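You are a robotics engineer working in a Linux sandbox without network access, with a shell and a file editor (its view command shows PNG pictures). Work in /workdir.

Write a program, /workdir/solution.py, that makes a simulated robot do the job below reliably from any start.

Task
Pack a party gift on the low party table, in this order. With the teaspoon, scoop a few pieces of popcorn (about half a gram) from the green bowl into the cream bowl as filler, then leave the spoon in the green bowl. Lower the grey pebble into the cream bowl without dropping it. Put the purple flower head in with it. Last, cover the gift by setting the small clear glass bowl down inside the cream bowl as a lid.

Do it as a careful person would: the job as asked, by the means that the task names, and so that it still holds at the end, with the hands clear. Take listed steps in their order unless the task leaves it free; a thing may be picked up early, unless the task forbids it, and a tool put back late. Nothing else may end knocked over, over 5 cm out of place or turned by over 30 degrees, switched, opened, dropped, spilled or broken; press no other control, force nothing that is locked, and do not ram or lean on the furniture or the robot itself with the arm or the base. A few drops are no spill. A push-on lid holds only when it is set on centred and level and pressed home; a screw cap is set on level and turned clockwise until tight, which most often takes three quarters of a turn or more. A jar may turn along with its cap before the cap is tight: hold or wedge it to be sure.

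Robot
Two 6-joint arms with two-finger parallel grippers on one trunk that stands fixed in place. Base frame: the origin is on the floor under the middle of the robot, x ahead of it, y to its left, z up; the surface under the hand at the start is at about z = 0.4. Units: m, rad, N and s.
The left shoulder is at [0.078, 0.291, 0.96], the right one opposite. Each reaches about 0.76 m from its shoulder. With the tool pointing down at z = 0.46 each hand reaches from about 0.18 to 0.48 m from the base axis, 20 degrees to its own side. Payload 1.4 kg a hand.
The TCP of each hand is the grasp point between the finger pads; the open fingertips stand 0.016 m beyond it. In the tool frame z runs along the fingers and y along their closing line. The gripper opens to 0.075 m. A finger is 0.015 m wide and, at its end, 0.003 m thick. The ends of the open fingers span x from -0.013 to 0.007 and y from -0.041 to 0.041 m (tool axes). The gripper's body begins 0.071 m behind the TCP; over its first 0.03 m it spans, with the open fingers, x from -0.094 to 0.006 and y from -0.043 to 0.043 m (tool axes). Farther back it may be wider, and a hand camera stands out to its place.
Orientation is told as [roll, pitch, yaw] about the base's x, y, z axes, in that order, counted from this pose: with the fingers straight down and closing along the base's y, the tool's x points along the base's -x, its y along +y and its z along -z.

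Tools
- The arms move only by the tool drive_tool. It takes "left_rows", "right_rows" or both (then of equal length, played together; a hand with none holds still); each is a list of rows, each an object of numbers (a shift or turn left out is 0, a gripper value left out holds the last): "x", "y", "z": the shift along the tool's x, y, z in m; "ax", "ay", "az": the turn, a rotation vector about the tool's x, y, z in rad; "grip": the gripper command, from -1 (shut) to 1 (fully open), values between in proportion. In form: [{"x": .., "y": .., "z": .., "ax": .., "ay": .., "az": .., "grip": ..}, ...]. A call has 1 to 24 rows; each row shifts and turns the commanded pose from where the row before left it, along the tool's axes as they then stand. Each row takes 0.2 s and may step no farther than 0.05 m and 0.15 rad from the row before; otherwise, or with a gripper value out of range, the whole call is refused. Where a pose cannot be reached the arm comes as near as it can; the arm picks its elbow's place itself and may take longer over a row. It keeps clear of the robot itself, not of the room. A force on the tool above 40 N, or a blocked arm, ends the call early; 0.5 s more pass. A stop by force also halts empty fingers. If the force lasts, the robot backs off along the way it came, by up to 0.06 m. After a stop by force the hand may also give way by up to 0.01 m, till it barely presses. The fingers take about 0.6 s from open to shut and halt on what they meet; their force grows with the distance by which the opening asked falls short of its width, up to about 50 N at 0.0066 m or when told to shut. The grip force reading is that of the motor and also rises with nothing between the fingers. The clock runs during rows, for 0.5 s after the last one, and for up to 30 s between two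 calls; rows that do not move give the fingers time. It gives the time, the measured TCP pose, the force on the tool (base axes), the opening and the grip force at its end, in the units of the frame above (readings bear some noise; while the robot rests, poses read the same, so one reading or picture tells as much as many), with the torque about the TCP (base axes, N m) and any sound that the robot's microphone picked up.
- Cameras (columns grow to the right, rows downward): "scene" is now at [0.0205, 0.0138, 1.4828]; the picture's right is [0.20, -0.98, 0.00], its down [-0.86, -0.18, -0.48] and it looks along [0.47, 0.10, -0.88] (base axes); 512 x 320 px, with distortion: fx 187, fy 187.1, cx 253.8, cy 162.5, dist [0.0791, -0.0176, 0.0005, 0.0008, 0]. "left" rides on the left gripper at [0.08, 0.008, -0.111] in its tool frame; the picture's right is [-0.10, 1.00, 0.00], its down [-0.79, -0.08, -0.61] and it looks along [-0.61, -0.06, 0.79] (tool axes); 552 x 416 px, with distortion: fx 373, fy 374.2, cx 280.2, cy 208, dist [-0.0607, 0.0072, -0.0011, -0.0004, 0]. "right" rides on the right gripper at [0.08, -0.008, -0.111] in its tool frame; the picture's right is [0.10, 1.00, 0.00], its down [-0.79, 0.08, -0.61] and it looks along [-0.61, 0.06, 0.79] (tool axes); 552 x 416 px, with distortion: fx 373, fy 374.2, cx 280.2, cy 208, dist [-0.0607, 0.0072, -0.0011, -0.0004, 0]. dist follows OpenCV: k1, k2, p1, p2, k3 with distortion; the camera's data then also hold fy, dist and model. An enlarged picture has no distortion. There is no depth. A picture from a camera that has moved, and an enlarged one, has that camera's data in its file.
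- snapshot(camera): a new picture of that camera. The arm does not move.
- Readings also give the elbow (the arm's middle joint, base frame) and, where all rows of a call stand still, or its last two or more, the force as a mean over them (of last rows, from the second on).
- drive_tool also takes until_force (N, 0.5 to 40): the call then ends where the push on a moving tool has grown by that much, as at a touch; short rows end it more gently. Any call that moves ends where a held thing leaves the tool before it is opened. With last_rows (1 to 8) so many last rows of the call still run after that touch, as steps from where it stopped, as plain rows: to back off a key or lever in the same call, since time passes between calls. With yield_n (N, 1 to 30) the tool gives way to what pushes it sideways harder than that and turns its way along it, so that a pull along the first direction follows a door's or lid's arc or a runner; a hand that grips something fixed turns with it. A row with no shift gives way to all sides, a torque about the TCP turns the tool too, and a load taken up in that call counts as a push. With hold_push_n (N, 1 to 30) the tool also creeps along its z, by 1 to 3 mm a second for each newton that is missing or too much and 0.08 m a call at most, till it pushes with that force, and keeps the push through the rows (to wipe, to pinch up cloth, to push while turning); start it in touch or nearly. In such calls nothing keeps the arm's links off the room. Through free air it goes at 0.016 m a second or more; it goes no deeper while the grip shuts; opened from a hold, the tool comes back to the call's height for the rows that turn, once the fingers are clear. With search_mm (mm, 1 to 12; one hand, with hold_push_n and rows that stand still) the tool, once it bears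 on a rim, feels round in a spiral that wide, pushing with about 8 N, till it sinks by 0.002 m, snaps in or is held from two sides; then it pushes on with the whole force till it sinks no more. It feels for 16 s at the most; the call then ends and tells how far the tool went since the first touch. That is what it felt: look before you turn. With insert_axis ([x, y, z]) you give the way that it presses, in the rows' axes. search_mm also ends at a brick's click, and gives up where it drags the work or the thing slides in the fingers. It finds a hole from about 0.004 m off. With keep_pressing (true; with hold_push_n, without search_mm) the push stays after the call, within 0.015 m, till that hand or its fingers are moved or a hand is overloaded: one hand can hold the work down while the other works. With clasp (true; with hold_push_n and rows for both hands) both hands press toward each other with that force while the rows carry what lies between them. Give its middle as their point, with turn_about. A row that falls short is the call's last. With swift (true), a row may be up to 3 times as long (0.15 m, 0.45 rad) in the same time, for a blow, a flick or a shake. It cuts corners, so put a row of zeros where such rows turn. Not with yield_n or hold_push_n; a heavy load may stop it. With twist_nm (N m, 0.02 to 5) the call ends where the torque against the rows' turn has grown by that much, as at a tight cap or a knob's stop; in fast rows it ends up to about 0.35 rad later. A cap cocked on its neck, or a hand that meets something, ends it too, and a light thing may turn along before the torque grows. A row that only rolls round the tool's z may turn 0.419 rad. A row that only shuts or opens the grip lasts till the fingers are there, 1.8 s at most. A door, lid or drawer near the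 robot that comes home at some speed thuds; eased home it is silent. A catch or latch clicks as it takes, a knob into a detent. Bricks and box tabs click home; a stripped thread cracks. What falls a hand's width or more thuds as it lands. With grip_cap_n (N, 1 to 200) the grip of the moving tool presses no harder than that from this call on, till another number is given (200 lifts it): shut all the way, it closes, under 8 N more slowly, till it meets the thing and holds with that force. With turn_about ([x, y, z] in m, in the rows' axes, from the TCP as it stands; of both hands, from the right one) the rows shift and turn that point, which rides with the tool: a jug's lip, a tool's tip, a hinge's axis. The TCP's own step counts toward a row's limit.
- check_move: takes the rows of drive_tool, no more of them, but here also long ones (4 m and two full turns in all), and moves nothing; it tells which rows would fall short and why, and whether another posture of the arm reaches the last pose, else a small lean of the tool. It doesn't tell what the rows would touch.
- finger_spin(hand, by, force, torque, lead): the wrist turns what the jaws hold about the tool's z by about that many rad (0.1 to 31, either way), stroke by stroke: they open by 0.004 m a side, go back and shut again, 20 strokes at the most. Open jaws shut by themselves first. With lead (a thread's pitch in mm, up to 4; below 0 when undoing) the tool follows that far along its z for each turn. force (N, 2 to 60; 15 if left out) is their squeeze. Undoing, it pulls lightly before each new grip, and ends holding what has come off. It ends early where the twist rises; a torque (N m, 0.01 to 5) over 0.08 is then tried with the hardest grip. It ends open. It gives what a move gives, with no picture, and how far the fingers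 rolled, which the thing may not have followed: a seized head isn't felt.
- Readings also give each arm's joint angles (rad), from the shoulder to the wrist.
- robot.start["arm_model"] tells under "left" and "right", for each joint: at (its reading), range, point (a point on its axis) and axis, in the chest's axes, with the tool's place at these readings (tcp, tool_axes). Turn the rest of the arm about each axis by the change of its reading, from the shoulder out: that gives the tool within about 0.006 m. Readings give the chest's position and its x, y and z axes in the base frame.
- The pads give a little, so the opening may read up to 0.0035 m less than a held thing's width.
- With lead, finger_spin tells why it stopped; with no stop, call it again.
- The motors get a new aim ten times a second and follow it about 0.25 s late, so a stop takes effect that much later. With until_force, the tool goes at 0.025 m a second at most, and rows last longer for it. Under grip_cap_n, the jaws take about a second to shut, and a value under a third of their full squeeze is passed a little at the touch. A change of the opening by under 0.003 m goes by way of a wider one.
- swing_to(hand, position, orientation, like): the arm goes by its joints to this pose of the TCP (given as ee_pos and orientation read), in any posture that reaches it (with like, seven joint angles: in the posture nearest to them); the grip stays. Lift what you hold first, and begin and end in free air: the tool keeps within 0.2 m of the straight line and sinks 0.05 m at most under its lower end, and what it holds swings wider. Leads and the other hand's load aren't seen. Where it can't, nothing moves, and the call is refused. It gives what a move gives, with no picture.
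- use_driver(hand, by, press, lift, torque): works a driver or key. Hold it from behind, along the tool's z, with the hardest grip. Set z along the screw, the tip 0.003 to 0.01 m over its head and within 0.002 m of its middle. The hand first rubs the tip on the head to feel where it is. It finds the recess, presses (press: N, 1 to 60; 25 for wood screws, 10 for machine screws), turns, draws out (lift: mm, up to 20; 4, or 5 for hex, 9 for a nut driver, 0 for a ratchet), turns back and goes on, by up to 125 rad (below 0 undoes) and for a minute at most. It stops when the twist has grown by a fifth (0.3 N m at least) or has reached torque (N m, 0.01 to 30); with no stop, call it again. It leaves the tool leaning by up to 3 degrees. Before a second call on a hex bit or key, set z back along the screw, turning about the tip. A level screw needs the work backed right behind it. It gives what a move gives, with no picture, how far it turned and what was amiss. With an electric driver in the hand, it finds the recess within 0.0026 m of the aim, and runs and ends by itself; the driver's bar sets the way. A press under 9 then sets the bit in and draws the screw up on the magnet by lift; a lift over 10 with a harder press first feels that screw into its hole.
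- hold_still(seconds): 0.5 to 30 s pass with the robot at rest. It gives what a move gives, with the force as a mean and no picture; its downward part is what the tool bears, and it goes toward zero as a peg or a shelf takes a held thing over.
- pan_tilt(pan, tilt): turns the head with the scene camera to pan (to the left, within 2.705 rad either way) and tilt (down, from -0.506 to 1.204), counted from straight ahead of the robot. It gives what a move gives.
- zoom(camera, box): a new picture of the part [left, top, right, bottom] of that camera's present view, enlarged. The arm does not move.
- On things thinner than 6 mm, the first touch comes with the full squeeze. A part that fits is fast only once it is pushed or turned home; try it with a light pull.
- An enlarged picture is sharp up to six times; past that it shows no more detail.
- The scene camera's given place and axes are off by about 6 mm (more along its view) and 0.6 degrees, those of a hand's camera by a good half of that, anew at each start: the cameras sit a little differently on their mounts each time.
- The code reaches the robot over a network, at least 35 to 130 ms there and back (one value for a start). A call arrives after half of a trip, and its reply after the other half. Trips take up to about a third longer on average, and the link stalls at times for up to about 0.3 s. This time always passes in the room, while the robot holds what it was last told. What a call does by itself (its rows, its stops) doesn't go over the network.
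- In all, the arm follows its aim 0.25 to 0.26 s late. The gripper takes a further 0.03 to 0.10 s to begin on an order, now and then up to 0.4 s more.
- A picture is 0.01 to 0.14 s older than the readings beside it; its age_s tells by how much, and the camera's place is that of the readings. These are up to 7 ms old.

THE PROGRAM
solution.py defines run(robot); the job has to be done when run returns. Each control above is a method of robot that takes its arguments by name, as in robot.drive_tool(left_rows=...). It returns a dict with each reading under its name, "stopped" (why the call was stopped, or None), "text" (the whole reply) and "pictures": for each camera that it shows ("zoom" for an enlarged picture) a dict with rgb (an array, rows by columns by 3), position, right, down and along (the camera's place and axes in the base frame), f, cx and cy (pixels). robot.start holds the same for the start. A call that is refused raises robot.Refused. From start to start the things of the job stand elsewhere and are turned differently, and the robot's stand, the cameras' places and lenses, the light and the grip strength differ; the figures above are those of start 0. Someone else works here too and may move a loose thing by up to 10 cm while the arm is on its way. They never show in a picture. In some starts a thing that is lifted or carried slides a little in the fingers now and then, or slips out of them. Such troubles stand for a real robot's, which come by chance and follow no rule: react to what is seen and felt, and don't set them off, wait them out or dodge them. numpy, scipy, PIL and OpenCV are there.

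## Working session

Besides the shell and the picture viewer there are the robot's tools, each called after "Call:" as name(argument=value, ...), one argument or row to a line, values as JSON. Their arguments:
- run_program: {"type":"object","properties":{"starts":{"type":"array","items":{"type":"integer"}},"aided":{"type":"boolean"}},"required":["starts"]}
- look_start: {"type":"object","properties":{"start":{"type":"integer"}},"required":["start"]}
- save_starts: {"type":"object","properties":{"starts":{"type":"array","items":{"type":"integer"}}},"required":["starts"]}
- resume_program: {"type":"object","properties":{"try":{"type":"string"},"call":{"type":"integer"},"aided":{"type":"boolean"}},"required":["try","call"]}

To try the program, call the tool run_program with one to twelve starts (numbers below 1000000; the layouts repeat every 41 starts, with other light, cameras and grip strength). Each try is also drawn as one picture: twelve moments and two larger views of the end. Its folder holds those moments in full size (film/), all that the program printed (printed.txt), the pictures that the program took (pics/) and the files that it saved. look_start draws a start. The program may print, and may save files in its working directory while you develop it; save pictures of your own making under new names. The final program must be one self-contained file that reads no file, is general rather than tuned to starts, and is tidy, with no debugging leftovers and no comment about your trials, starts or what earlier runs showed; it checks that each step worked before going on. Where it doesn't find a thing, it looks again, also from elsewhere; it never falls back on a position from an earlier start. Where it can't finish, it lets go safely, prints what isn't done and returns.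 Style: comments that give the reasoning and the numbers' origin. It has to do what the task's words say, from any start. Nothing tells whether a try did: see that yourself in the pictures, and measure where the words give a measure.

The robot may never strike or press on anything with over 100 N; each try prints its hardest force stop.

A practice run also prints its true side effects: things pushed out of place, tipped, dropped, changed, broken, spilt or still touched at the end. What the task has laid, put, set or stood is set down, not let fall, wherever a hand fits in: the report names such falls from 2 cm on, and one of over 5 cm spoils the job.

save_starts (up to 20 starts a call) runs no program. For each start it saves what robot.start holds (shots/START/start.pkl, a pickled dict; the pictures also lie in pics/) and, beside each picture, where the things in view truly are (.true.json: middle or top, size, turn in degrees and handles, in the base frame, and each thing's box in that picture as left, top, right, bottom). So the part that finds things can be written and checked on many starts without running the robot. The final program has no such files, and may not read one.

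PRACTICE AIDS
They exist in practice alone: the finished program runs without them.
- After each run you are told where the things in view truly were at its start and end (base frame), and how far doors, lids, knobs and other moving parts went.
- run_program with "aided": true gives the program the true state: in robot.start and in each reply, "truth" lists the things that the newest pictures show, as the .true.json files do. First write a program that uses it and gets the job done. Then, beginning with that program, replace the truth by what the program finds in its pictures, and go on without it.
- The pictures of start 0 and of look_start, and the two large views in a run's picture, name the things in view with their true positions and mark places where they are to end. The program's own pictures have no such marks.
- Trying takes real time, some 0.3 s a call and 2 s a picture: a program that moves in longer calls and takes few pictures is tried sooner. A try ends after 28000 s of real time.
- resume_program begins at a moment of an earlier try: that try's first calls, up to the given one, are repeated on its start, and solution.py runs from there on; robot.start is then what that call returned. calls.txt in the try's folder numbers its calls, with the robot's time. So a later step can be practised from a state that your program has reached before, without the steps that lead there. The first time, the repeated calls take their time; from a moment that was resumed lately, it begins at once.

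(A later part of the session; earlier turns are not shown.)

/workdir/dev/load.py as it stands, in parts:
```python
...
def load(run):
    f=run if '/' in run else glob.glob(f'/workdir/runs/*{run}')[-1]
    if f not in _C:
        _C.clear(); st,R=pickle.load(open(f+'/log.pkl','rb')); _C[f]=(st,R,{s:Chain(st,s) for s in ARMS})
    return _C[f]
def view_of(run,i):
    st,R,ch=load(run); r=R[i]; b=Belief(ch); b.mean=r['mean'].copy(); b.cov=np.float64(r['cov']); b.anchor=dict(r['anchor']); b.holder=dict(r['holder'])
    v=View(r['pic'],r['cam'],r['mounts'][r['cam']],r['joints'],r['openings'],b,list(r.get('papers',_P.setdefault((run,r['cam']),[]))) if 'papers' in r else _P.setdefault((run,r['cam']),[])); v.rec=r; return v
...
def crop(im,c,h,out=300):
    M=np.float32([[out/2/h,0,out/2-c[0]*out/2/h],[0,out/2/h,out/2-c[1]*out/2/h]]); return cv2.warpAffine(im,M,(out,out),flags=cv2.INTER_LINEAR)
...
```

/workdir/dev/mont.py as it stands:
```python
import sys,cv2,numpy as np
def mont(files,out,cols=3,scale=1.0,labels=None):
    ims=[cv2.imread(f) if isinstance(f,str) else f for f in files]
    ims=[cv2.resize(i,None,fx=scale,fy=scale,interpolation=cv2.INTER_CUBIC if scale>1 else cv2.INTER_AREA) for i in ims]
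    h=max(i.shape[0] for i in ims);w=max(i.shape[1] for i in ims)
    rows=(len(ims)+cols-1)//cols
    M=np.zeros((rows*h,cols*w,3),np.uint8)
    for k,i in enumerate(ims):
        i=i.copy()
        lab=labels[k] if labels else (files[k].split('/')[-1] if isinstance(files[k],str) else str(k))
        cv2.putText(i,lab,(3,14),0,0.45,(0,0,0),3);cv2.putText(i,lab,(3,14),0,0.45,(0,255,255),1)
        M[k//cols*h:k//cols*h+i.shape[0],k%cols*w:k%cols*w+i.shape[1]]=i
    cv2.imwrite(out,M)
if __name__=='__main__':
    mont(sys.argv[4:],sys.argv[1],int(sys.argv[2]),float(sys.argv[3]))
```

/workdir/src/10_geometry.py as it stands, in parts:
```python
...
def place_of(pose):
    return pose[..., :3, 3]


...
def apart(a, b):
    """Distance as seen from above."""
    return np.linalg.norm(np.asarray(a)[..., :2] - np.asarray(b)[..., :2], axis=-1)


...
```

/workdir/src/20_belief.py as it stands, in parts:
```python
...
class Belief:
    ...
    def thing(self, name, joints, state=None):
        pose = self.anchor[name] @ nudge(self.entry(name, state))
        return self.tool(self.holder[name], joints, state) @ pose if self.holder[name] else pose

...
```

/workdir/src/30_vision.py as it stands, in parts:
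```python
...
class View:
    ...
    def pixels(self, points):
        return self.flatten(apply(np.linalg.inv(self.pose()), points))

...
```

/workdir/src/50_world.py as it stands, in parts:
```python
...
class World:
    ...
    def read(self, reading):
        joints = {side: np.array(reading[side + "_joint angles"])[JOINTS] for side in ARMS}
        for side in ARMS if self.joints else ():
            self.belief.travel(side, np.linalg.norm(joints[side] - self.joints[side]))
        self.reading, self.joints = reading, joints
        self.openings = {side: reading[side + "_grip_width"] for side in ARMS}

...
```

```bash
cd /workdir; python3 dev/sum.py 25
```

```text
start0 shifting_plan w4.9 T-5.7 flatten_spoon w6.1 [99.9 spoon [9.2 0.6 2.5] yaw -17.0 -18 tilt 5 1 w 6.1] r3x-21t5/1 c0 r0x-21 s3 [131.2 spoon [ 6.6 -8.2 -0.1] yaw -22.0 -23 tilt 7 5 w 6.1] c2 r0x-21 s2 c4 r0x-21 c4 w39.4 T-0.7 c3 moved@264.5 [264.5 take_flower the flower is not where it was] c3 w44.1 [299.1 flower [ 9.4 -8. -0.2] yaw -107.0 -40 tilt 10 12 w 44.1] w2.9 T35.9
start1 w5.9 r-0x-21t2/1 c0 r-18x-23 [79.2 spoon [-8.7 -1.4 3.5] yaw 72.0 73 tilt 5 4 w 5.9] s0 [79.2 spoon [-8.7 -1.4 3.5] yaw 72.0 73 tilt 5 4 w 5.9] c0 r-18x-23 [95.5 spoon [-8.4 -1.1 3. ] yaw 72.0 73 tilt 5 5 w 5.9] s1 c1 r-18x-23 [132.9 spoon [-8.2 -0.6 3.2] yaw 72.0 73 tilt 5 5 w 5.9] s1 c2 r-17x-22 s0 c2 r-16x-22 [186.8 spoon [-8.6 0.6 4.4] yaw 72.0 73 tilt 4 4 w 5.9] s0 [186.8 spoon [-8.6 0.6 4.4] yaw 72.0 73 tilt 4 4 w 5.9] c2 r-17x-23 [203.5 spoon [-8.8 0. 3.4] yaw 73.0 74 tilt 5 5 w 5.9] s1 c3 r-17x-22 s0 c3 r-18x-22 [257.0 spoon [-9. 0.4 3.8] yaw 73.0 74 tilt 4 4 w 5.9] s2 c5 r-17x-22 c5 w39.4 [326.9 pebble [-0.3 -2.2 8.6] yaw 110.0 -70 tilt 2 0 w 39.4] T-3.5 c6 make_way w2.9 rake_flower F3.2 [390.7 glass bowl [ 2.6 -9.7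 4.1] yaw -172.0 13 tilt 13 19 w 2.9] set_down T0.6 moved@412.3 [412.3 take_flower the flower is not where it was] c6 w44.9 w2.6 T35.4
start3 shifting_plan w0.0 [54.6 pinch_spoon the fingers missed the spoon] search shifting_plan flatten_spoon w5.3 T-3.8 flatten_spoon w5.9 [157.5 spoon [-9.4 1.1 2.4] yaw 79.0 80 tilt 5 1 w 5.9] r2x-22t5/1 c0 r-21x-23 s3 c3 r-21x-23 s1 c4 r-20x-23 c4 w38.9 T-1.2 c2 moved@312.3 [312.3 take_flower the flower is not where it was] c2 w44.2 [346.3 flower [ 7.6 8.2 -6.2] yaw -142.0 39 tilt 14 12 w 44.2] search w2.6 T37.0
start4 shifting_plan moved@40.6 [40.6 pinch_spoon the spoon is not where it was] shifting_plan w4.8 T-1.1 shifting_plan flatten_spoon w5.7 T10.9 flatten_spoon w5.7 r1x-18t2/1 c0 r-4x-20 s4 c4 r-17x-21 c4 w39.2 T0.9 c2 make_way w3.3 rake_flower F6.6 rake_flower F2.3 set_down T-2.7 w0.0 [381.7 take_flower the fingers missed the flower] c3 w0.0 [414.8 take_flower the fingers missed the flower] c3 w0.0 [451.6 take_flower the fingers missed the flower] give_up
start5 shifting_plan w5.1 T-3.7 flatten_spoon w5.9 r-1x-22t1/1 c0 r8x-24 s2 c2 r-4x-25 s0 c2 r-3x-25 s1 c3 r-7x-25 s0 c3 r-5x-25 s0 c3 r-6x-25 s1 c4 r-5x-25 c4 w38.9 T-2.2 c3 w46.2 w4.8 T34.8
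start6 shifting_plan w6.0 T-4.1 flatten_spoon w5.8 r4x-19t5/0 c0 r-16x-23 s2 c3 r-14x-23 s1 c3 r-12x-23 s2 c3 r-12x-23 s1 c3 r-16x-23 s1 c3 r-13x-23 s1 c3 r-15x-23 s1 c3 r-14x-23 s2 c5 r-15x-23 c5 w39.3 T-1.7 c4 w44.7 w2.7 F27.8
start7 shifting_plan moved@43.0 [43.0 pinch_spoon the spoon is not where it was] shifting_plan w4.8 T-4.4 flatten_spoon w5.7 r7x-19t8/0 c0 [129.9 spoon [-15.4 7.9 0.4] yaw 92.0 92 tilt 49 48 w 5.7] [129.9 spoon [-14.6 8. 1.6] yaw 92.0 92 tilt 49 48 w 5.7] r-29x-19 set_down T-4.0 [147.6 go_through_green the spoon has rolled in the fingers] flatten_spoon w5.5 [189.5 spoon [-1.4 0.1 2.9] yaw 44.0 43 tilt 12 1 w 5.5] r8x-16t12/1 c0 [195.8 spoon [-9. 7.8 -0.1] yaw 104.0 103 tilt 50 48 w 5.5] [195.8 spoon [-8.1 9.2 0.2] yaw 104.0 103 tilt 50 48 w 5.5] r-20x-20 [209.6 spoon [-8.8 6.2 0.9] yaw 84.0 83 tilt 12 5 w 5.5] s3 [215.0 spoon [-6.6 8.4 -1.3] yaw 55.0 54 tilt 12 5 w 5.5] [234.2 spoon [-8.2 3.8 2. ] yaw 83.0 83 tilt 12 5 w 5.5] c3 [238.2 spoon [-8.1 2.1 1.7] yaw 103.0 102 tilt 50 48 w 5.5] r-29x-19 set_down T-2.9 [258.4 go_through_green the spoon has rolled in the fingers] give_up
start8 w0.0 [51.5 pinch_spoon the fingers missed the spoon] shifting_plan flatten_spoon w4.8 T-4.3 flatten_spoon w5.6 r2x-15t2/0 c0 r0x-15 s2 c2 r-14x-17 s3 c5 r-18x-17 c5 w38.8 [262.7 pebble [0.8 1.3 8.9] yaw 111.0 -70 tilt 2 0 w 38.8] T-3.9 c5 make_way w2.8 rake_flower F2.2 set_down T-1.7 w44.0 [372.1 flower [10.5 3.8 -4.6] yaw 41.0 41 tilt 23 23 w 44.0] w2.8 moved@398.2 T32.3
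```

```bash
cd /workdir; cat > dev/ends.py <<'E'
# ends.py NNN : the gift after the flower, and at the end
exec(open('/workdir/dev/load.py').read())
ims=[];lab=[]
for f in sorted(glob.glob(f'/workdir/runs/{int(sys.argv[1]):03d}_start*'),key=lambda f:int(f.split('start')[1])):
    st,R,ch=load(f); s=f.split('start')[1]
    idx=[i for i,r in enumerate(R) if r['tag'].startswith('check_in_cream') and not r['holder'].get('glass bowl')]
    if not idx: continue
    for i in idx[-3:]:
        v=view_of(f,i); c=place_of(v.belief.thing('cream bowl',v.joints))
        T={t['name']:t for t in R[i]['truth'] or []}; B=[t for t in R[i]['truth'] or [] if t['name']=='snack bowl']
        l=s
        if B:
            b=min(B,key=lambda t:apart(t['centre'],c))['centre']
            for n in ('painted pebble','fresh flower head','glass rinse bowl'):
                if n in T and apart(T[n]['centre'],b)<0.06: l+=' %s r%.0f z%.0f t%d'%(n[0],apart(T[n]['centre'],b)*1e3,T[n]['centre'][2]*1e3-400,T[n]['tilt'])
        print(l)
        ims.append(crop(v.rgb[...,::-1],v.pixels((c+[0,0,0.035])[None])[0],135,260)); lab.append(s)
mont(ims,'/tmp/m.png',6,1,lab)
E
python3 dev/ends.py 25 | paste - - -
```

```text
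0 p r1 z19 t19	0 p r4 z15 t0 f r21 z21 t31	0 p r4 z15 t0 f r23 z22 t23 g r4 z56 t10
1 p r9 z15 t0	1 p r9 z15 t0 f r24 z25 t27	1 p r9 z15 t0 f r30 z28 t11 g r4 z49 t10
3 p r10 z18 t16 f r22 z23 t38	3 p r9 z18 t16 f r21 z23 t37	3 p r7 z15 t0 f r21 z22 t33 g r11 z58 t9
4 p r7 z20 t34	5 p r4 z19 t20	5 p r4 z17 t11 f r21 z23 t38
5 p r5 z15 t0 f r24 z24 t17 g r9 z56 t4	6 p r12 z17 t6	6 p r11 z15 t0 f r33 z28 t17
6 p r12 z15 t0 f r34 z24 t24 g r6 z49 t11	8 p r10 z15 t0	8 p r10 z15 t0 f r23 z23 t24
8 p r11 z15 t0 f r23 z23 t18 g r12 z56 t6		
```

View /tmp/m.png

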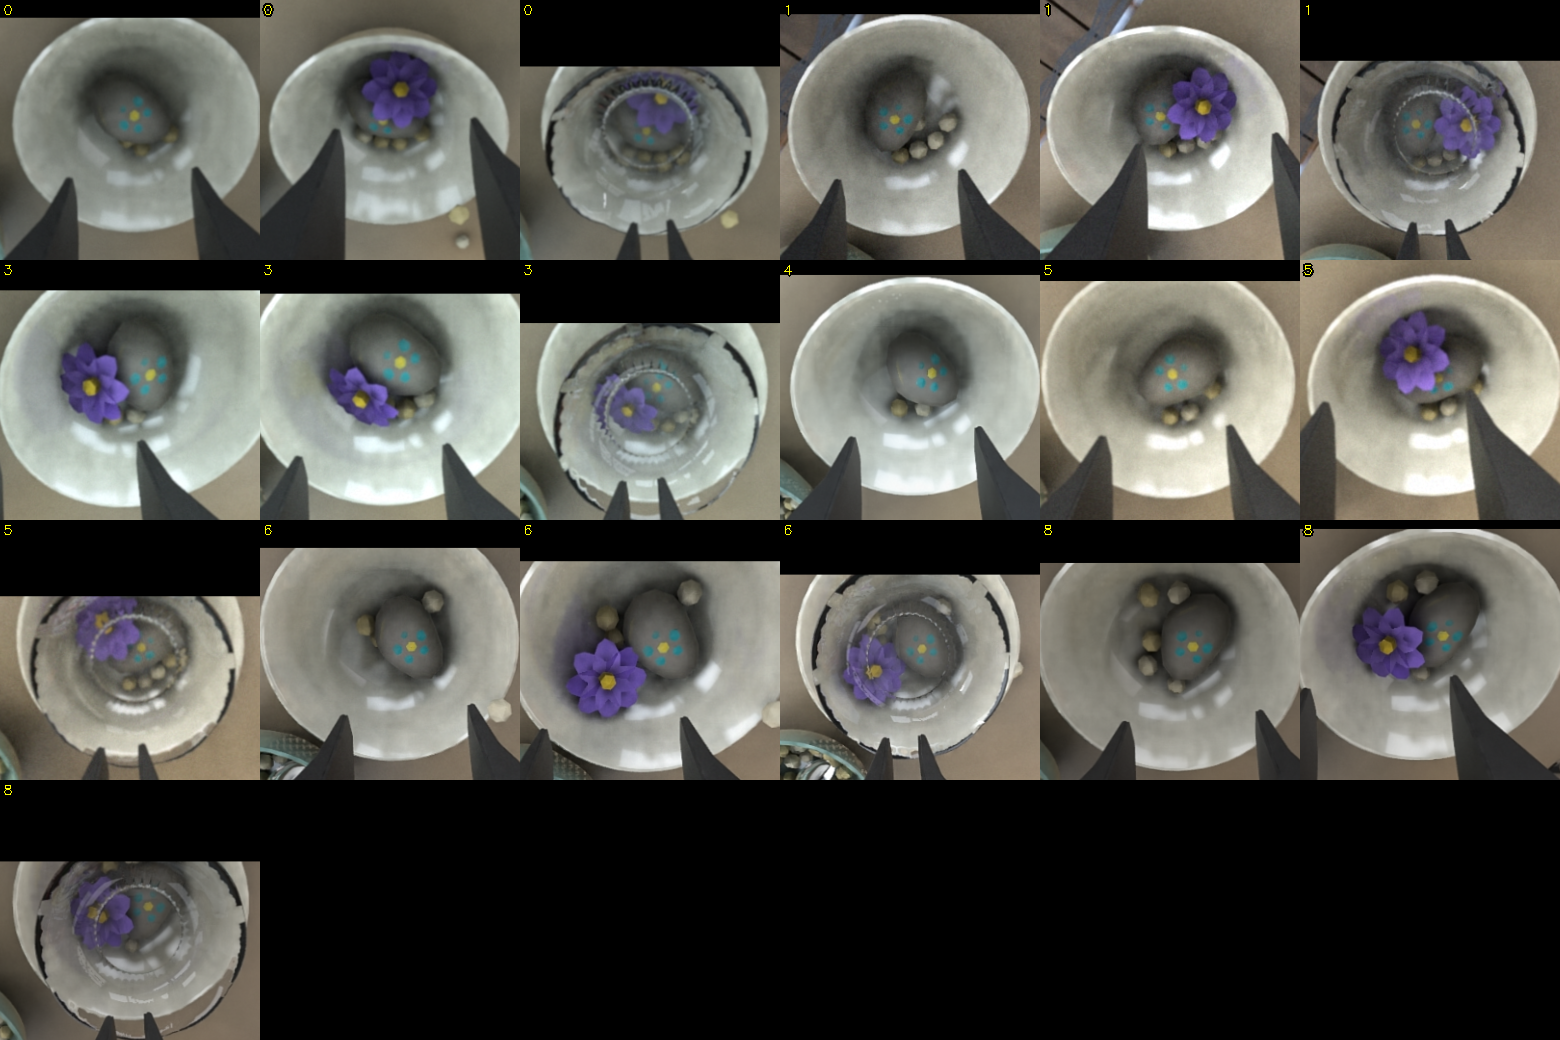

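```bash
cd /workdir; wc -l src/*.py; ls runs | tail -20
```

```text
  166 src/10_geometry.py
  109 src/15_shapes.py
   90 src/20_belief.py
  285 src/30_vision.py
   14 src/32_fingers.py
  152 src/35_looks.py
   35 src/37_popcorn.py
  186 src/40_motion.py
  159 src/50_world.py
   73 src/60_planning.py
   89 src/65_search.py
  119 src/68_handling.py
  263 src/70_spoon.py
  252 src/80_gift.py
   74 src/90_run.py
 2066 total
019_start2
020_start23
020_start9
021_start23
021_start30
021_start9
022_start23
022_start9
023_start2
023_start23
024_start2
024_start23
025_start0
025_start1
025_start3
025_start4
025_start5
025_start6
025_start7
025_start8
```

```bash
cd /workdir; cat src/70_spoon.py
```

```text
# --------------------------------------------------------------------------- the spoon

SPOON_TIP = SPOON_LINE[0] * [1, 0, 1]
HOLD_AT = -15 * MM  # 85 mm from the tip: the fingers stay above the rim, the handle is 6 mm wide
SPOON_GAP = 22 * MM  # by which the fingers are wider than the spoon as they go down around it


def spoon_section(along):
    """The spoon's width and height at these places along it."""
    return (np.interp(along, SPOON_LINE[::-1, X], SPOON_LINE[::-1, k]) * f
            for k, f in ((Y, 2), (Z, 1)))


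def spoon_grasps(along, lean, spin=0.0, tilt=0.0):
    """Grasps across the spoon, leaning toward its tip, with the fingertips on the table."""
    along = along + 0 * lean
    _, height = spoon_section(along)
    return pinch(turn(X, tilt) @ aimed(0.0, lean, spin), 28 * MM, np.c_[along, 0 * along, height])


# The grasps that scoop: the hand leans forward, so it stands upright when the spoon dips.
SCOOPING_LEANS = np.arange(20, 41, 5) * DEG
SCOOPING_GRASPS = spoon_grasps(HOLD_AT, SCOOPING_LEANS)
# The frame on the handle where they hold it, and how far it may be from its place there.
PINCH_POINT = shift(HOLD_AT, 0, 7.5 * MM) @ turn(Y, -9.5 * DEG)
IN_PINCH = np.array([4 * MM, 0.7 * MM, 2 * MM, 20 * DEG, 2 * DEG, 0.5 * DEG])
HANDLE = HandleLook(PINCH_POINT)


def flatten_spoon(hand):
    """Press the handle's flat end onto the table with the nearly shut fingers.

    Once moved, the spoon tends to rest on the side of its cup, rolled by up to 20
    degrees. A pinch keeps that roll, and from there the spoon creeps onto its edge.
    """
    lean, spin = grid(np.arange(-45, 46, 15) * DEG, [0, np.pi])
    press = best_grasp(hand, "spoon", spoon_grasps(-50 * MM, lean, spin),
                       0.3 * abs(lean - 30 * DEG) + 0.1 * spin, 2 * MM)
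    if press is not None:
        touch_down(hand, "spoon", press, 2 * MM)
        hand.rise(10 * MM, step=3 * MM)


def pinch_spoon(hand, grasp):
    if "spoon" in hand.world.handled:
        flatten_spoon(hand)
    width, _ = spoon_section(grasp[X, 3])
    touch_down(hand, "spoon", grasp, width + SPOON_GAP)
    take(hand, "spoon", grasp, 200, 0.6 * width, width + 8 * MM)  # rolled on edge it is 2 mm


def is_held_flat(hand, tolerance):
    """Look how the spoon sits in the fingers; tells whether it is rolled by less than tolerance.

    The handle's end curves up, so a roll bends its outline; that tells the roll to 5 degrees.
    The end's place tells how far the spoon has slid along, which is taken into the belief.
    """
    world, roll = hand.world, 0.0
    start = world.where("spoon") @ PINCH_POINT
    sighting = HANDLE.trace(world.view(hand.side), start, IN_PINCH)
    if sighting and sighting.share * sighting.shown > 0.4:
        slide, _, _, roll, _, _ = six_of(np.linalg.inv(start) @ sighting.pose)
        held = hand.held() @ PINCH_POINT @ shift(slide) @ np.linalg.inv(PINCH_POINT)
        world.belief.put("spoon", held, IN_HAND, hand.side)
    hand.roll = roll
    return abs(roll) < tolerance and hand.opening > 4.9 * MM  # a flat pinch reads 5.4-6 mm


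def shifting_plan(hand):
    """The tool's way, from a grasp on, that brings the spoon to lie better for the hand.

    Best is with the tip pointing away from the shoulder, well within reach. The wrist
    may not turn far enough for that at once, so a part of the turn counts too.
    Gives None if no part of the spoon can be pinched.
    """
    world = hand.world
    spoon = world.where("spoon")
    along, lean, spin, tilt = grid(
        MM * np.array([-42, -15, 0, 12, 47]), np.arange(-45, 46, 15) * DEG, [0, np.pi],
        np.array([-14, 0, 14]) * DEG)
    grasps = spoon_grasps(along, lean, spin, tilt)
    # The handle's end is too thin, and the cup too wide, for a tilted pinch.
    usable = ((tilt == 0) | (abs(along) < 20 * MM)) & (
        hand.reserve(shift(z=-5 * MM) @ spoon @ grasps) > 0)
    grasp_cost = (2 * abs(tilt) + 0.3 * abs(lean) + 12 * abs(along))[usable]
    grasps = grasps[usable]

    radius, aside, swing = grid(np.arange(0.38, 0.49, 0.025), np.arange(-0.2, 0.21, 0.1),
                                np.arange(-200, 201, 20) * DEG)
    way = outward(hand, place_of(spoon)) + aside
    step = hand.chain.base[:2] + radius[:, None] * np.c_[np.cos(way), np.sin(way)] - spoon[:2, 3]
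    part = np.linspace(0, 1, 7)
    moves = shift(step[:, :1] * part, step[:, 1:] * part) @ spoon @ turn(Z, swing[:, None] * part)
    points = apply(moves, SKINS["spoon"][::4])
    # 45 mm beside the spoon are for the hand that takes it again.
    free = ((world.inland(points[:, -1]).min(-1) > 15 * MM) & (world.room(points).min(-1) > 10 * MM)
            & (world.room(points[:, -1] + [0, 0, 0.05]) > 45 * MM))
    askew = abs(wrap(bearing(moves[:, -1, :3, X]) - way))
    reserve = hand.reserve(shift(z=-5 * MM) @ moves[:, -1:] @ SCOOPING_GRASPS[1:4]).max(-1)
    move_cost = (np.where(reserve > 0.05, 0.2 * askew, 3 + askew + 10 * radius)
                 + 0.1 * abs(swing) + 4 * np.linalg.norm(step, axis=1))[free]
    ways = (moves[free, None] @ grasps[:, None]).reshape(-1, len(part), 4, 4)
    best = choose(hand, ways, (move_cost[:, None] + grasp_cost).ravel(), 50 * MM)
    return None if best is None else ways[best]


def take_spoon(hand):
    """Take the spoon by its handle, after shifting and turning it on the table if need be."""
    for _ in range(8):
        inspect(hand, "spoon")
        grasp = best_grasp(hand, "spoon", SCOOPING_GRASPS, abs(SCOOPING_LEANS - 30 * DEG), 30 * MM)
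        if grasp is not None:
            pinch_spoon(hand, grasp)
            hand.rise(30 * MM)
            if is_held_flat(hand, 13 * DEG):
                return
            set_down(hand, hand.source)
            continue
        spoon, way = hand.world.where("spoon"), shifting_plan(hand)
        if way is None:
            draw_in(hand, "spoon", np.array([SPOON_CUP, SPOON_LINE[-3] * [1, 0, 1]]))
        else:
            pinch_spoon(hand, np.linalg.inv(spoon) @ way[0])
            hand.follow(shift(z=8 * MM) @ way[1:], step=12 * MM)
            hand.feel_down(20 * MM)
            let_go(hand, SPOON_GAP)
    raise Trouble("the spoon cannot be brought to lie well")


# --------------------------------------------------------------------------- the popcorn

# The arm cannot weigh so little. A 14 mm piece is taken as 0.11 g, at 0.08 g per cubic
# centimetre of popped corn, so that four or five make half a gram.
FEWEST, MOST = 4, 5

# Ways in a bowl, by the tip's place from its foot (ahead, up; mm) and the dip in degrees.
# The tip dives into the heap, runs 4 mm over the floor and climbs the far wall, which keeps the
# pieces on the spoon while it levels. Each dip is the least at which the handle clears the rim.
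DIVE = [(-8, 75, 49), (-8, 28, 49), (-5, 9, 49), (10, 8, 44), (26, 9, 38)]
SCOOP = DIVE + [(38, 14, 32), (47, 23, 26), (54, 35, 19), (59, 48, 13), (61, 62, 7), (57, 80, 0),
                (50, 105, -5)]
LAY_DOWN = DIVE + [(28, 8, 34)]  # the handle ends 2 mm over the rim
LEVEL = -5 * DEG  # the dip at which the cup's edge is level


def way_in_green(hand, waypoints):
    """The tool's poses along these waypoints, in the direction that suits the arm best."""
    bowl = hand.world.place("green bowl")
    heading, roll, aside = (a[:, None] for a in grid(
        np.arange(-120, 121, 10) * DEG, np.arange(-24, 25, 12) * DEG, MM * np.array([-10, 0, 10])))
    ahead, up, dip = (np.array(waypoints) * [MM, MM, DEG]).T
    spoon = (shift(*bowl) @ turn(Z, outward(hand, bowl) + heading) @ shift(ahead, aside, up)
             @ turn(Y, dip) @ turn(X, roll * np.maximum(dip, 0) / dip[0]) @ shift(*-SPOON_TIP))
    cost = 0.1 * abs(heading - 0.8) + abs(roll) + 15 * abs(aside)
    return best_way(hand, spoon @ np.linalg.inv(hand.held()), cost[:, 0], hand.opening)


def go_through_green(hand, waypoints):
    hand.travel(way_in_green(hand, waypoints)[0])
    if not has_stayed(hand, "green bowl"):
        raise Trouble("the green bowl is not where it was")
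    if not is_held_flat(hand, 25 * DEG) and waypoints is SCOOP:
        set_down(hand, hand.source)
        raise Trouble("the spoon has rolled in the fingers")
    way = way_in_green(hand, waypoints)
    hand.follow(way[:2], step=10 * MM)
    hand.settle(way[1])
    hand.follow(way[2:], step=4 * MM, swing=2.5 * DEG, touching=True)


def carry_level(hand, pose):
    hand.move(pose, step=12 * MM, swing=3 * DEG)


def showing_pose(hand):
    """The spoon level over the green bowl's far edge: there the head sees it against the paper."""
    bowl, eye = hand.world.place("green bowl"), place_of(hand.world.mounts["scene"])
    heading = np.arange(60, 121, 10) * DEG
    cup = shift(*bowl) @ turn(Z, bearing(bowl - eye)) @ shift(50 * MM, 0, 0.135)
    spoon = cup @ turn(Z, heading) @ turn(Y, LEVEL) @ shift(*-SPOON_CUP)
    tools = spoon @ np.linalg.inv(hand.held())
    return best_way(hand, tools[:, None], abs(heading - 95 * DEG), hand.opening)[0]


def pouring_way(hand):
    """Tool poses from a level spoon over the cream bowl to one tipped by 68 degrees or more.

    The pieces are rough and cling up to about 55 degrees. The spoon goes down toward
    the far wall before it rolls, so that they fall a short way and stay together there.
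    """
    bowl = hand.world.place("cream bowl")
    choices = grid(np.arange(-100, 121, 20) * DEG, np.array([0, 45]) * DEG, MM * np.array([8, 28]),
                   MM * np.array([0, 22]), MM * np.array([30, 42, 58, 75]),
                   np.arange(10, 71, 10) * DEG, np.arange(-80, 81, 10) * DEG)
    steep = abs(np.arccos(np.prod(np.cos(choices[-2:]), 0)) - 73 * DEG) < 5 * DEG
    heading, swing, ahead, short, up, dip, roll = (choice[steep, None] for choice in choices)
    sunk, rolled = np.array([[0, 0.4, 0.7, 0.9, 1], [0, 0, 0.2, 0.6, 1]])
    cup = (shift(*bowl) @ turn(Z, outward(hand, bowl)) @ shift(-short) @ turn(Z, heading)
           @ shift(ahead, 0, 0.1 + sunk * (up - 0.1)) @ turn(Z, swing * (1 - rolled))
           @ turn(Y, LEVEL + sunk**2 * (dip - LEVEL)) @ turn(X, roll * rolled))
    cost = 15 * up + 0.2 * swing + 0.1 * abs(heading - 0.7) - 12 * apart(place_of(cup[:, :1]), bowl)
    tools = cup @ shift(*-SPOON_CUP) @ np.linalg.inv(hand.held())
    return best_way(hand, tools, cost[:, 0], hand.opening, hand.load(), least_room=4 * MM)


def pour(hand):
    for _ in range(3):
        carry_level(hand, pouring_way(hand)[0])
        if has_stayed(hand, "cream bowl"):
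            way = pouring_way(hand)
            carry_level(hand, way[0])
            hand.follow(way[1:], step=8 * MM, swing=5 * DEG)
            return hand.follow(way[-2::-1], step=15 * MM)
    raise Trouble("the cream bowl is not where it was")


def popcorn_in_cream(world):
    view = world.view("scene", world.place("cream bowl") + [0, 0, 0.03], 0.2)
    if not world.see(view, "cream bowl"):
        search(world, "cream bowl")
        raise Trouble("the cream bowl is not where it was")
    return pieces_in_bowl(view, world.place("cream bowl"))


def popcorn_on_spoon(hand):
    world = hand.world
    carry_level(hand, showing_pose(hand))
    cup = apply(world.where("spoon"), SPOON_CUP[None])[0]
    return pieces_on_spoon(world.view("scene", cup, 0.15), cup)


def scoop_popcorn(world):
    """Scoop until the head counts enough pieces in the cream bowl.

    A spoonful has one to three pieces. One that would be too much is not poured, but
    goes back with the next scoop.
    """
    hand = world.hands["right"]
    park(world.hands["left"])
    if not hand.holds:
        take_spoon(hand)
    hand.travel(showing_pose(hand))
    for _ in range(10):
        count = len(popcorn_in_cream(world))
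        if count >= FEWEST:
            return
        go_through_green(hand, SCOOP)
        if 0 < len(popcorn_on_spoon(hand)) <= MOST - count:
            pour(hand)
            carry_level(hand, showing_pose(hand))
    raise Trouble("the spoon does not bring enough popcorn")


def leave_spoon(world):
    hand = world.hands["right"]
    if not hand.holds:
        take_spoon(hand)
    go_through_green(hand, LAY_DOWN)
    let_go(hand, 16 * MM)
    park(hand)
    world.view("scene", world.place("green bowl") + [0, 0, 0.03], 0.22)
```

```bash
cd /workdir; cat src/80_gift.py src/90_run.py
```

```text
# --------------------------------------------------------------------------- the gift

CREAM = VESSELS["cream bowl"]
PEBBLE_ASIDE = 10 * MM  # from the bowl's middle: the flower then has room beside it


def is_in_cream(world, name):
    return world.stands(name) and world.is_over(world.place(name), "cream bowl")


def check_in_cream(hand, name):
    inspect(hand, name)
    if not is_in_cream(hand.world, name):
        raise Trouble(f"the {name} is not in the cream bowl")


def over_cream(hand, plan):
    """Carry the load over its place in the cream bowl; plan gives the tool's pose there."""
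    for _ in range(3):
        pose = plan()
        lift = CLEAR - apply(pose, np.r_[hand.load(), fingertips(np.eye(4), WIDEST)])[:, Z].min()
        hand.travel(shift(z=lift) @ pose, step=20 * MM, swing=6 * DEG)
        if has_stayed(hand, "cream bowl"):
            return plan()
    search(hand.world, "cream bowl")
    raise Trouble("the cream bowl is not where it was")


def take_pebble(hand):
    """Across its width, with the fingers' ends 6 mm under its waist."""
    inspect(hand, "pebble")
    yaw, lean, tilt = grid(np.array([-15, 0, 15, 165, 180, 195]) * DEG,
                           np.arange(-30, 46, 7.5) * DEG, np.arange(-30, 31, 10) * DEG)
    waist, opening = PEBBLE_SIZE * [0, 0, 0.5], PEBBLE_SIZE[Y] + 17 * MM
    grasps = pinch(turn(Z, yaw) @ turn(X, tilt) @ aimed(0.0, lean), PEBBLE_SIZE[Y], waist,
                   5 * MM - abs(np.sin(tilt)) * PEBBLE_SIZE[Y] / 2)
    # A grasp is the better, the more ways there are to lay the pebble in the cream bowl with it.
    ends = shift(*hand.world.place("cream bowl")) @ turn(Z, np.arange(0, 360, 15) * DEG)
    ways = np.sum(hand.reserve(ends @ grasps[:, None]) > 0.01, axis=1)
    cost = abs(np.sin(yaw)) + 2 * abs(tilt) + 0.5 * abs(lean - 25 * DEG) + 3 / (ways + 0.5)
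    grasp = best_grasp(hand, "pebble", grasps, cost, opening, least_room=-3 * MM)
    if grasp is None:
        raise Trouble("the pebble is out of reach")
    touch_down(hand, "pebble", grasp, opening)
    take(hand, "pebble", grasp, 20, 30 * MM, 48 * MM)


def pebble_place(hand, pieces):
    """The tool's pose for setting the pebble on the bowl's floor, clear of the popcorn.

    pieces are counted from the bowl's foot.
    """
    yaw, aside, ahead = grid(np.arange(0, 360, 10) * DEG, PEBBLE_ASIDE * np.array([-1, -0.6, 0.6, 1]),
                             MM * np.array([-6, 0, 6]))
    poses = turn(Z, yaw) @ shift(ahead, aside, BOWL_FLOOR)
    local = apply(np.linalg.inv(poses), pieces)[..., :2]
    under_pebble = 1 - np.linalg.norm(local / (PEBBLE_SIZE + PIECE_SIZE)[:2] * 2, axis=-1)
    flower = np.c_[0 * aside, -np.sign(aside) * (PEBBLE_SIZE[Y] / 2 + PETAL_TIPS[0])]
    under_flower = 1 - apart(local, flower[:, None]) / (PETAL_TIPS[0] + PIECE_SIZE[X] / 2)
    cost = ((4 * np.maximum(under_pebble, 0) + 0.5 * np.maximum(under_flower, 0)).sum(1)
            - 60 * abs(aside) + 20 * abs(ahead))
    tools = shift(*hand.world.place("cream bowl")) @ poses @ np.linalg.inv(hand.held())
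    return best_way(hand, raised(tools, 0, HOVER), cost, hand.opening + 6 * MM,
                    least_room=-3 * MM)[0]


def lower_pebble(world):
    hand = world.hands["left"]
    park(world.hands["right"])
    park(hand)
    pieces = popcorn_in_cream(world) - world.place("cream bowl")
    if not hand.holds:
        take_pebble(hand)
    hand.rise(HOVER, step=10 * MM)
    sink_to(hand, over_cream(hand, lambda: pebble_place(hand, pieces)), above=6 * MM)
    if not hand.feel_down(20 * MM):
        raise Trouble("the pebble did not come to rest")
    let_go(hand, 10 * MM)
    check_in_cream(hand, "pebble")


def take_glass(hand):
    """By its wall, one finger inside and one outside: at 126 mm it is too wide for the hand."""
    inspect(hand, "glass bowl")
    glass = hand.world.where("glass bowl")
    aside, spin = grid(np.arange(-90, 91, 10) * DEG, np.array([-90, 90]) * DEG)
    way = outward(hand, place_of(glass)) + aside - bearing(glass[:3, X])
    # The fingers follow the wall's slope, and end 15 mm under the rim.
    grasps = (turn(Z, way) @ shift(-54 * MM, 0, 25 * MM) @ aimed(0.0, 28 * DEG, spin)
              @ shift(z=-16 * MM))
    grasp = best_grasp(hand, "glass bowl", grasps, 0.3 * abs(aside) + 0.01 * spin, 28 * MM,
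                       ignore=["glass bowl"])
    if grasp is None:
        raise Trouble("the glass bowl is out of reach")
    come_down(hand, "glass bowl", grasp, 28 * MM)
    take(hand, "glass bowl", grasp, 200, 1.5 * MM, 8 * MM)


def off_lane(hand, flowers, things):
    """How far each of the things is from the lane that the hand needs to each of the flowers.

    Far out the hand lies flat, and takes up 20 cm from the flower toward the shoulder.
    A bowl 12 cm off that line is well out of its way.
    """
    lanes = apply(shift(*flowers.T) @ turn(Z, outward(hand, flowers)),
                  np.outer(np.linspace(-0.2, 0, 21), [1, 0, 0]))
    return np.minimum(apart(lanes[:, :, None], things).min(1), 0.12)


def spots_for_glass(hand):
    """The places near the glass that have bare paper for its foot, and room for its rim."""
    world, glass = hand.world, hand.world.place("glass bowl")
    park(hand)
    view = world.view("scene", glass, 0.45)
    spots = glass + np.transpose(grid(np.arange(-8, 4), np.arange(-15, 16), [0])) * 10 * MM
    foot = spots[:, None] + np.r_[ring(20 * MM, 0, 8), ring(40 * MM, 0, 24)]
    bare = view.sample(cv2.medianBlur(view.bare(), 5), view.pixels(foot)) > 0.5
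    bare |= (apart(foot, glass) < 80 * MM) | (apart(foot, world.place("flower")) < 35 * MM)
    room = world.room(spots[:, None] + SKINS["glass bowl"], ["glass bowl"])
    return spots[bare.all(1) & ((room > 8 * MM) | (apart(spots, glass) < 5 * MM))]


def rake_flower(hand, goal):
    """Draw the flower to goal with the foot of the held glass, which reaches 5 cm past the fingers.

    The foot is tipped over the flower's far edge, so that it hooks and need not rely on friction.
    """
    flower = hand.world.place("flower")
    aside, pitch, yaw = grid(np.arange(-30, 31, 10) * DEG, np.arange(0, 21, 2.5) * DEG,
                             np.arange(0, 360, 10) * DEG)
    glass = (turn(Z, bearing(flower - goal) + aside) @ shift(PETAL_TIPS[0] + 8 * MM, 0, 3 * MM)
             @ turn(Y, pitch) @ shift(-GLASS_WALL[0, 0]) @ turn(Z, yaw))
    ends = shift(*np.transpose([flower, goal, flower + [0, 0, HOVER]]))
    way = best_way(hand, ends @ (glass @ np.linalg.inv(hand.held()))[:, None],
                   0.5 * abs(aside) - 3 * pitch, hand.opening, hand.load())
    hand.travel(way[2], step=20 * MM, swing=6 * DEG)
    sink_to(hand, way[0], above=14 * MM)
    hand.feel_down(14 * MM)
    hand.move(shift(*goal - flower) @ hand.aimed_pose(), step=5 * MM, touching=True)
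    hand.rise(HOVER, step=8 * MM)
    hand.world.settle("flower", shift(*goal))


def make_way(hand):
    """Bring the flower within reach, and the glass out of the hand's way to it."""
    world = hand.world
    spots = spots_for_glass(hand)
    take_glass(hand)
    for _ in range(3):
        flower = world.place("flower")
        if apart(flower, hand.chain.base) < 0.51:  # the fingertips reach to 0.52 m
            break
        way = outward(hand, flower) + np.arange(-8, 9) * DEG
        goals = np.c_[hand.chain.base[:2] + 0.485 * np.c_[np.cos(way), np.sin(way)], TABLE + 0 * way]
        merit = (off_lane(hand, goals, spots).max(1) + np.minimum(world.inland(goals), 0.05)
                 + off_lane(hand, goals, world.place("cream bowl"))[:, 0] - 0.2 * apart(goals, flower))
        rake_flower(hand, goals[merit.argmax()])
        hand.travel(shift(-0.12) @ hand.pose(), step=20 * MM, swing=6 * DEG)
        if not world.see(world.view("scene", flower, 0.35), "flower"):
            break
    merit = off_lane(hand, world.place("flower")[None], spots)[0] - 0.1 * apart(spots, spots.mean(0))
    poses = shift(*spots[merit.argmax()]) @ turn(Z, np.arange(0, 360, 5) * DEG)
    tools = poses @ np.linalg.inv(hand.held())
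    change = np.linalg.norm(hand.posture(tools) - hand.joints, axis=-1)
    set_down(hand, best_way(hand, raised(tools, 0, -5 * MM), change, 28 * MM)[0] @ hand.held())


def take_flower(hand):
    """Across its middle, with 4 N: it is soft, and weighs next to nothing."""
    world, opening = hand.world, FLOWER_SIZE[Y] + 20 * MM
    for _ in range(3):
        inspect(hand, "flower")
        flower = world.where("flower")
        aside, lean, short = grid(np.arange(-90, 91, 15) * DEG, np.arange(10, 46, 5) * DEG,
                                  MM * np.array([0, 3, 6]))
        way = outward(hand, place_of(flower)) + aside - bearing(flower[:3, X])
        middle = np.c_[-short * np.cos(way), -short * np.sin(way), FLOWER_SIZE[Z] / 2 + 0 * way]
        cost = 0.3 * abs(aside) + 0.3 * abs(lean - 25 * DEG) + 80 * short
        grasp = best_grasp(hand, "flower", pinch(aimed(way, lean), opening, middle), cost, opening,
                           least_room=4 * MM)
        if grasp is not None:
            touch_down(hand, "flower", grasp, opening)
            hand.rise(4 * MM)  # the paper would hold back fingers that shut so gently
            return take(hand, "flower", grasp, 4, 30 * MM, 54 * MM)
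        make_way(hand)
    raise Trouble("the flower is out of reach")


def filling(world, points, pieces):
    """The height of what lies under points in the cream bowl, or within 2 mm of that."""
    bowl = world.place("cream bowl")
    height = bowl[Z] + CREAM.inside(apart(points, bowl) + 2 * MM)
    domes = [(world.where("pebble"), PEBBLE_SIZE)]
    domes += [(shift(*bowl + [*piece[:2], CREAM.inside(apart(piece, [0, 0]))]), PIECE_SIZE)
              for piece in pieces]
    for pose, size in domes:
        local = apply(np.linalg.inv(pose), points)[..., :2] / (size[:2] / 2 + 2 * MM)
        dome = 1 - np.sum(local**2, -1)
        top = pose[Z, 3] + size[Z] / 2 * (1 + np.sqrt(np.maximum(dome, 0)))
        height = np.where(dome > 0, np.maximum(height, top), height)
    return height


def flower_place(hand, pieces):
    """The tool's pose for leaving the flower as low as it will go: on the slope beside the pebble."""
    world, opening = hand.world, hand.opening + 8 * MM
    side, radius, tilt, yaw = grid(np.arange(0, 360, 15) * DEG, MM * np.array([30, 34]),
                                   np.array([0, 12, 24, 36]) * DEG, np.arange(0, 360, 20) * DEG)
    poses = (shift(*world.place("cream bowl")) @ turn(Z, side) @ shift(radius) @ turn(Y, -tilt)
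             @ turn(Z, yaw - side))
    tools = poses @ np.linalg.inv(hand.held())
    points = np.concatenate([apply(poses, SKINS["flower"]), fingertips(tools, opening)], 1)
    lift = (filling(world, points, pieces) - points[..., Z]).max(-1) + 1 * MM
    # What counts most is what lies under its middle, for there it sinks when it is let go.
    under = filling(world, points[:, :16], pieces).mean(-1) - poses[:, Z, 3]
    return best_way(hand, raised(shift(z=lift) @ tools, 0, HOVER), 150 * under + 50 * lift, opening,
                    least_room=0)[0]


def put_flower(world):
    hand = world.hands["left"]
    park(hand)
    pieces = popcorn_in_cream(world) - world.place("cream bowl")
    if not hand.holds:
        take_flower(hand)
    sink_to(hand, over_cream(hand, lambda: flower_place(hand, pieces)), above=0)
    let_go(hand, 10 * MM)
    check_in_cream(hand, "flower")


def lid_place(hand):
    """The tool's pose for setting the glass on the pebble, in the middle of the cream bowl."""
    world = hand.world
    foot = world.ground("glass bowl", world.place("cream bowl"))
    tools = turn(Z, np.arange(0, 360, 10) * DEG) @ np.linalg.inv(hand.held())
    # There are 7 mm between the two bowls all round; the outer finger gets 3 mm more.
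    tools = shift(*(foot - place_of(tools) * [1, 1, 0] * 3 / 60).T) @ tools
    change = np.linalg.norm(hand.posture(tools) - hand.joints, axis=-1)
    return best_way(hand, raised(tools, 0, HOVER), 0.2 * change, 0, least_room=-5 * MM)[0]


def set_lid(world):
    hand = world.hands["left"]
    if not hand.holds:
        take_glass(hand)
    sink_to(hand, over_cream(hand, lambda: lid_place(hand)), above=10 * MM)
    hand.feel_down(12 * MM)
    let_go(hand, 9 * MM)
    check_in_cream(hand, "glass bowl")
    park(hand)


# --------------------------------------------------------------------------- the job


def find_things(world):
    for hand in world.hands.values():
        park(hand)
    world.turn_head(0.0, 1.15)  # straight ahead and down: the table's near half is in view
    world.find_table(world.view("scene", [0.5, 0, TABLE], 0.7))
    search(world, *THINGS)
    for side, bowl in (("left", "cream bowl"), ("right", "green bowl")):
        calibrate(world.hands[side], bowl)
        if side == "left":
            park(world.hands[side])


def recover(world):
    """After a mishap: lift the hands clear, and note what has slipped out of the fingers."""
    world.call("hold_still", seconds=1.5)
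    for hand in world.hands.values():
        with suppress(Trouble):
            if hand.holds:
                hand.grip(0, hand.squeeze)
            if hand.has_lost():
                world.settle(hand.holds, world.where(hand.holds))
            if hand.pose()[Z, 3] < CLEAR:
                hand.rise(HOVER)


def give_up(world):
    """Put back what is still held, and take the hands away."""
    for hand in world.hands.values():
        for _ in range(3):
            try:
                if hand.holds:
                    set_down(hand, hand.source)
                park(hand)
                break
            except (Trouble, world.robot.Refused):
                recover(world)


STEPS = [(find_things, "find the things"),
         (scoop_popcorn, "scoop the popcorn into the cream bowl"),
         (leave_spoon, "leave the spoon in the green bowl"),
         (lower_pebble, "lower the pebble into the cream bowl"),
         (put_flower, "put the flower in with it"),
         (set_lid, "cover the gift with the glass bowl")]


ATTEMPTS = 6


def succeeds(world, step):
    for _ in range(ATTEMPTS):
        try:
            step(world)
            return True
        except (Trouble, world.robot.Refused) as trouble:
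            print(f"{step.__name__}: {trouble}")
            recover(world)
    return False


def run(robot):
    world = World(robot)
    for done, (step, _) in enumerate(STEPS):
        if not succeeds(world, step):
            give_up(world)
            print("Not done:", "; ".join(words for _, words in STEPS[done:]))
            return
    world.view("scene", world.place("cream bowl") + [0, 0, 0.03], 0.2)
    print("The gift is packed.")
```

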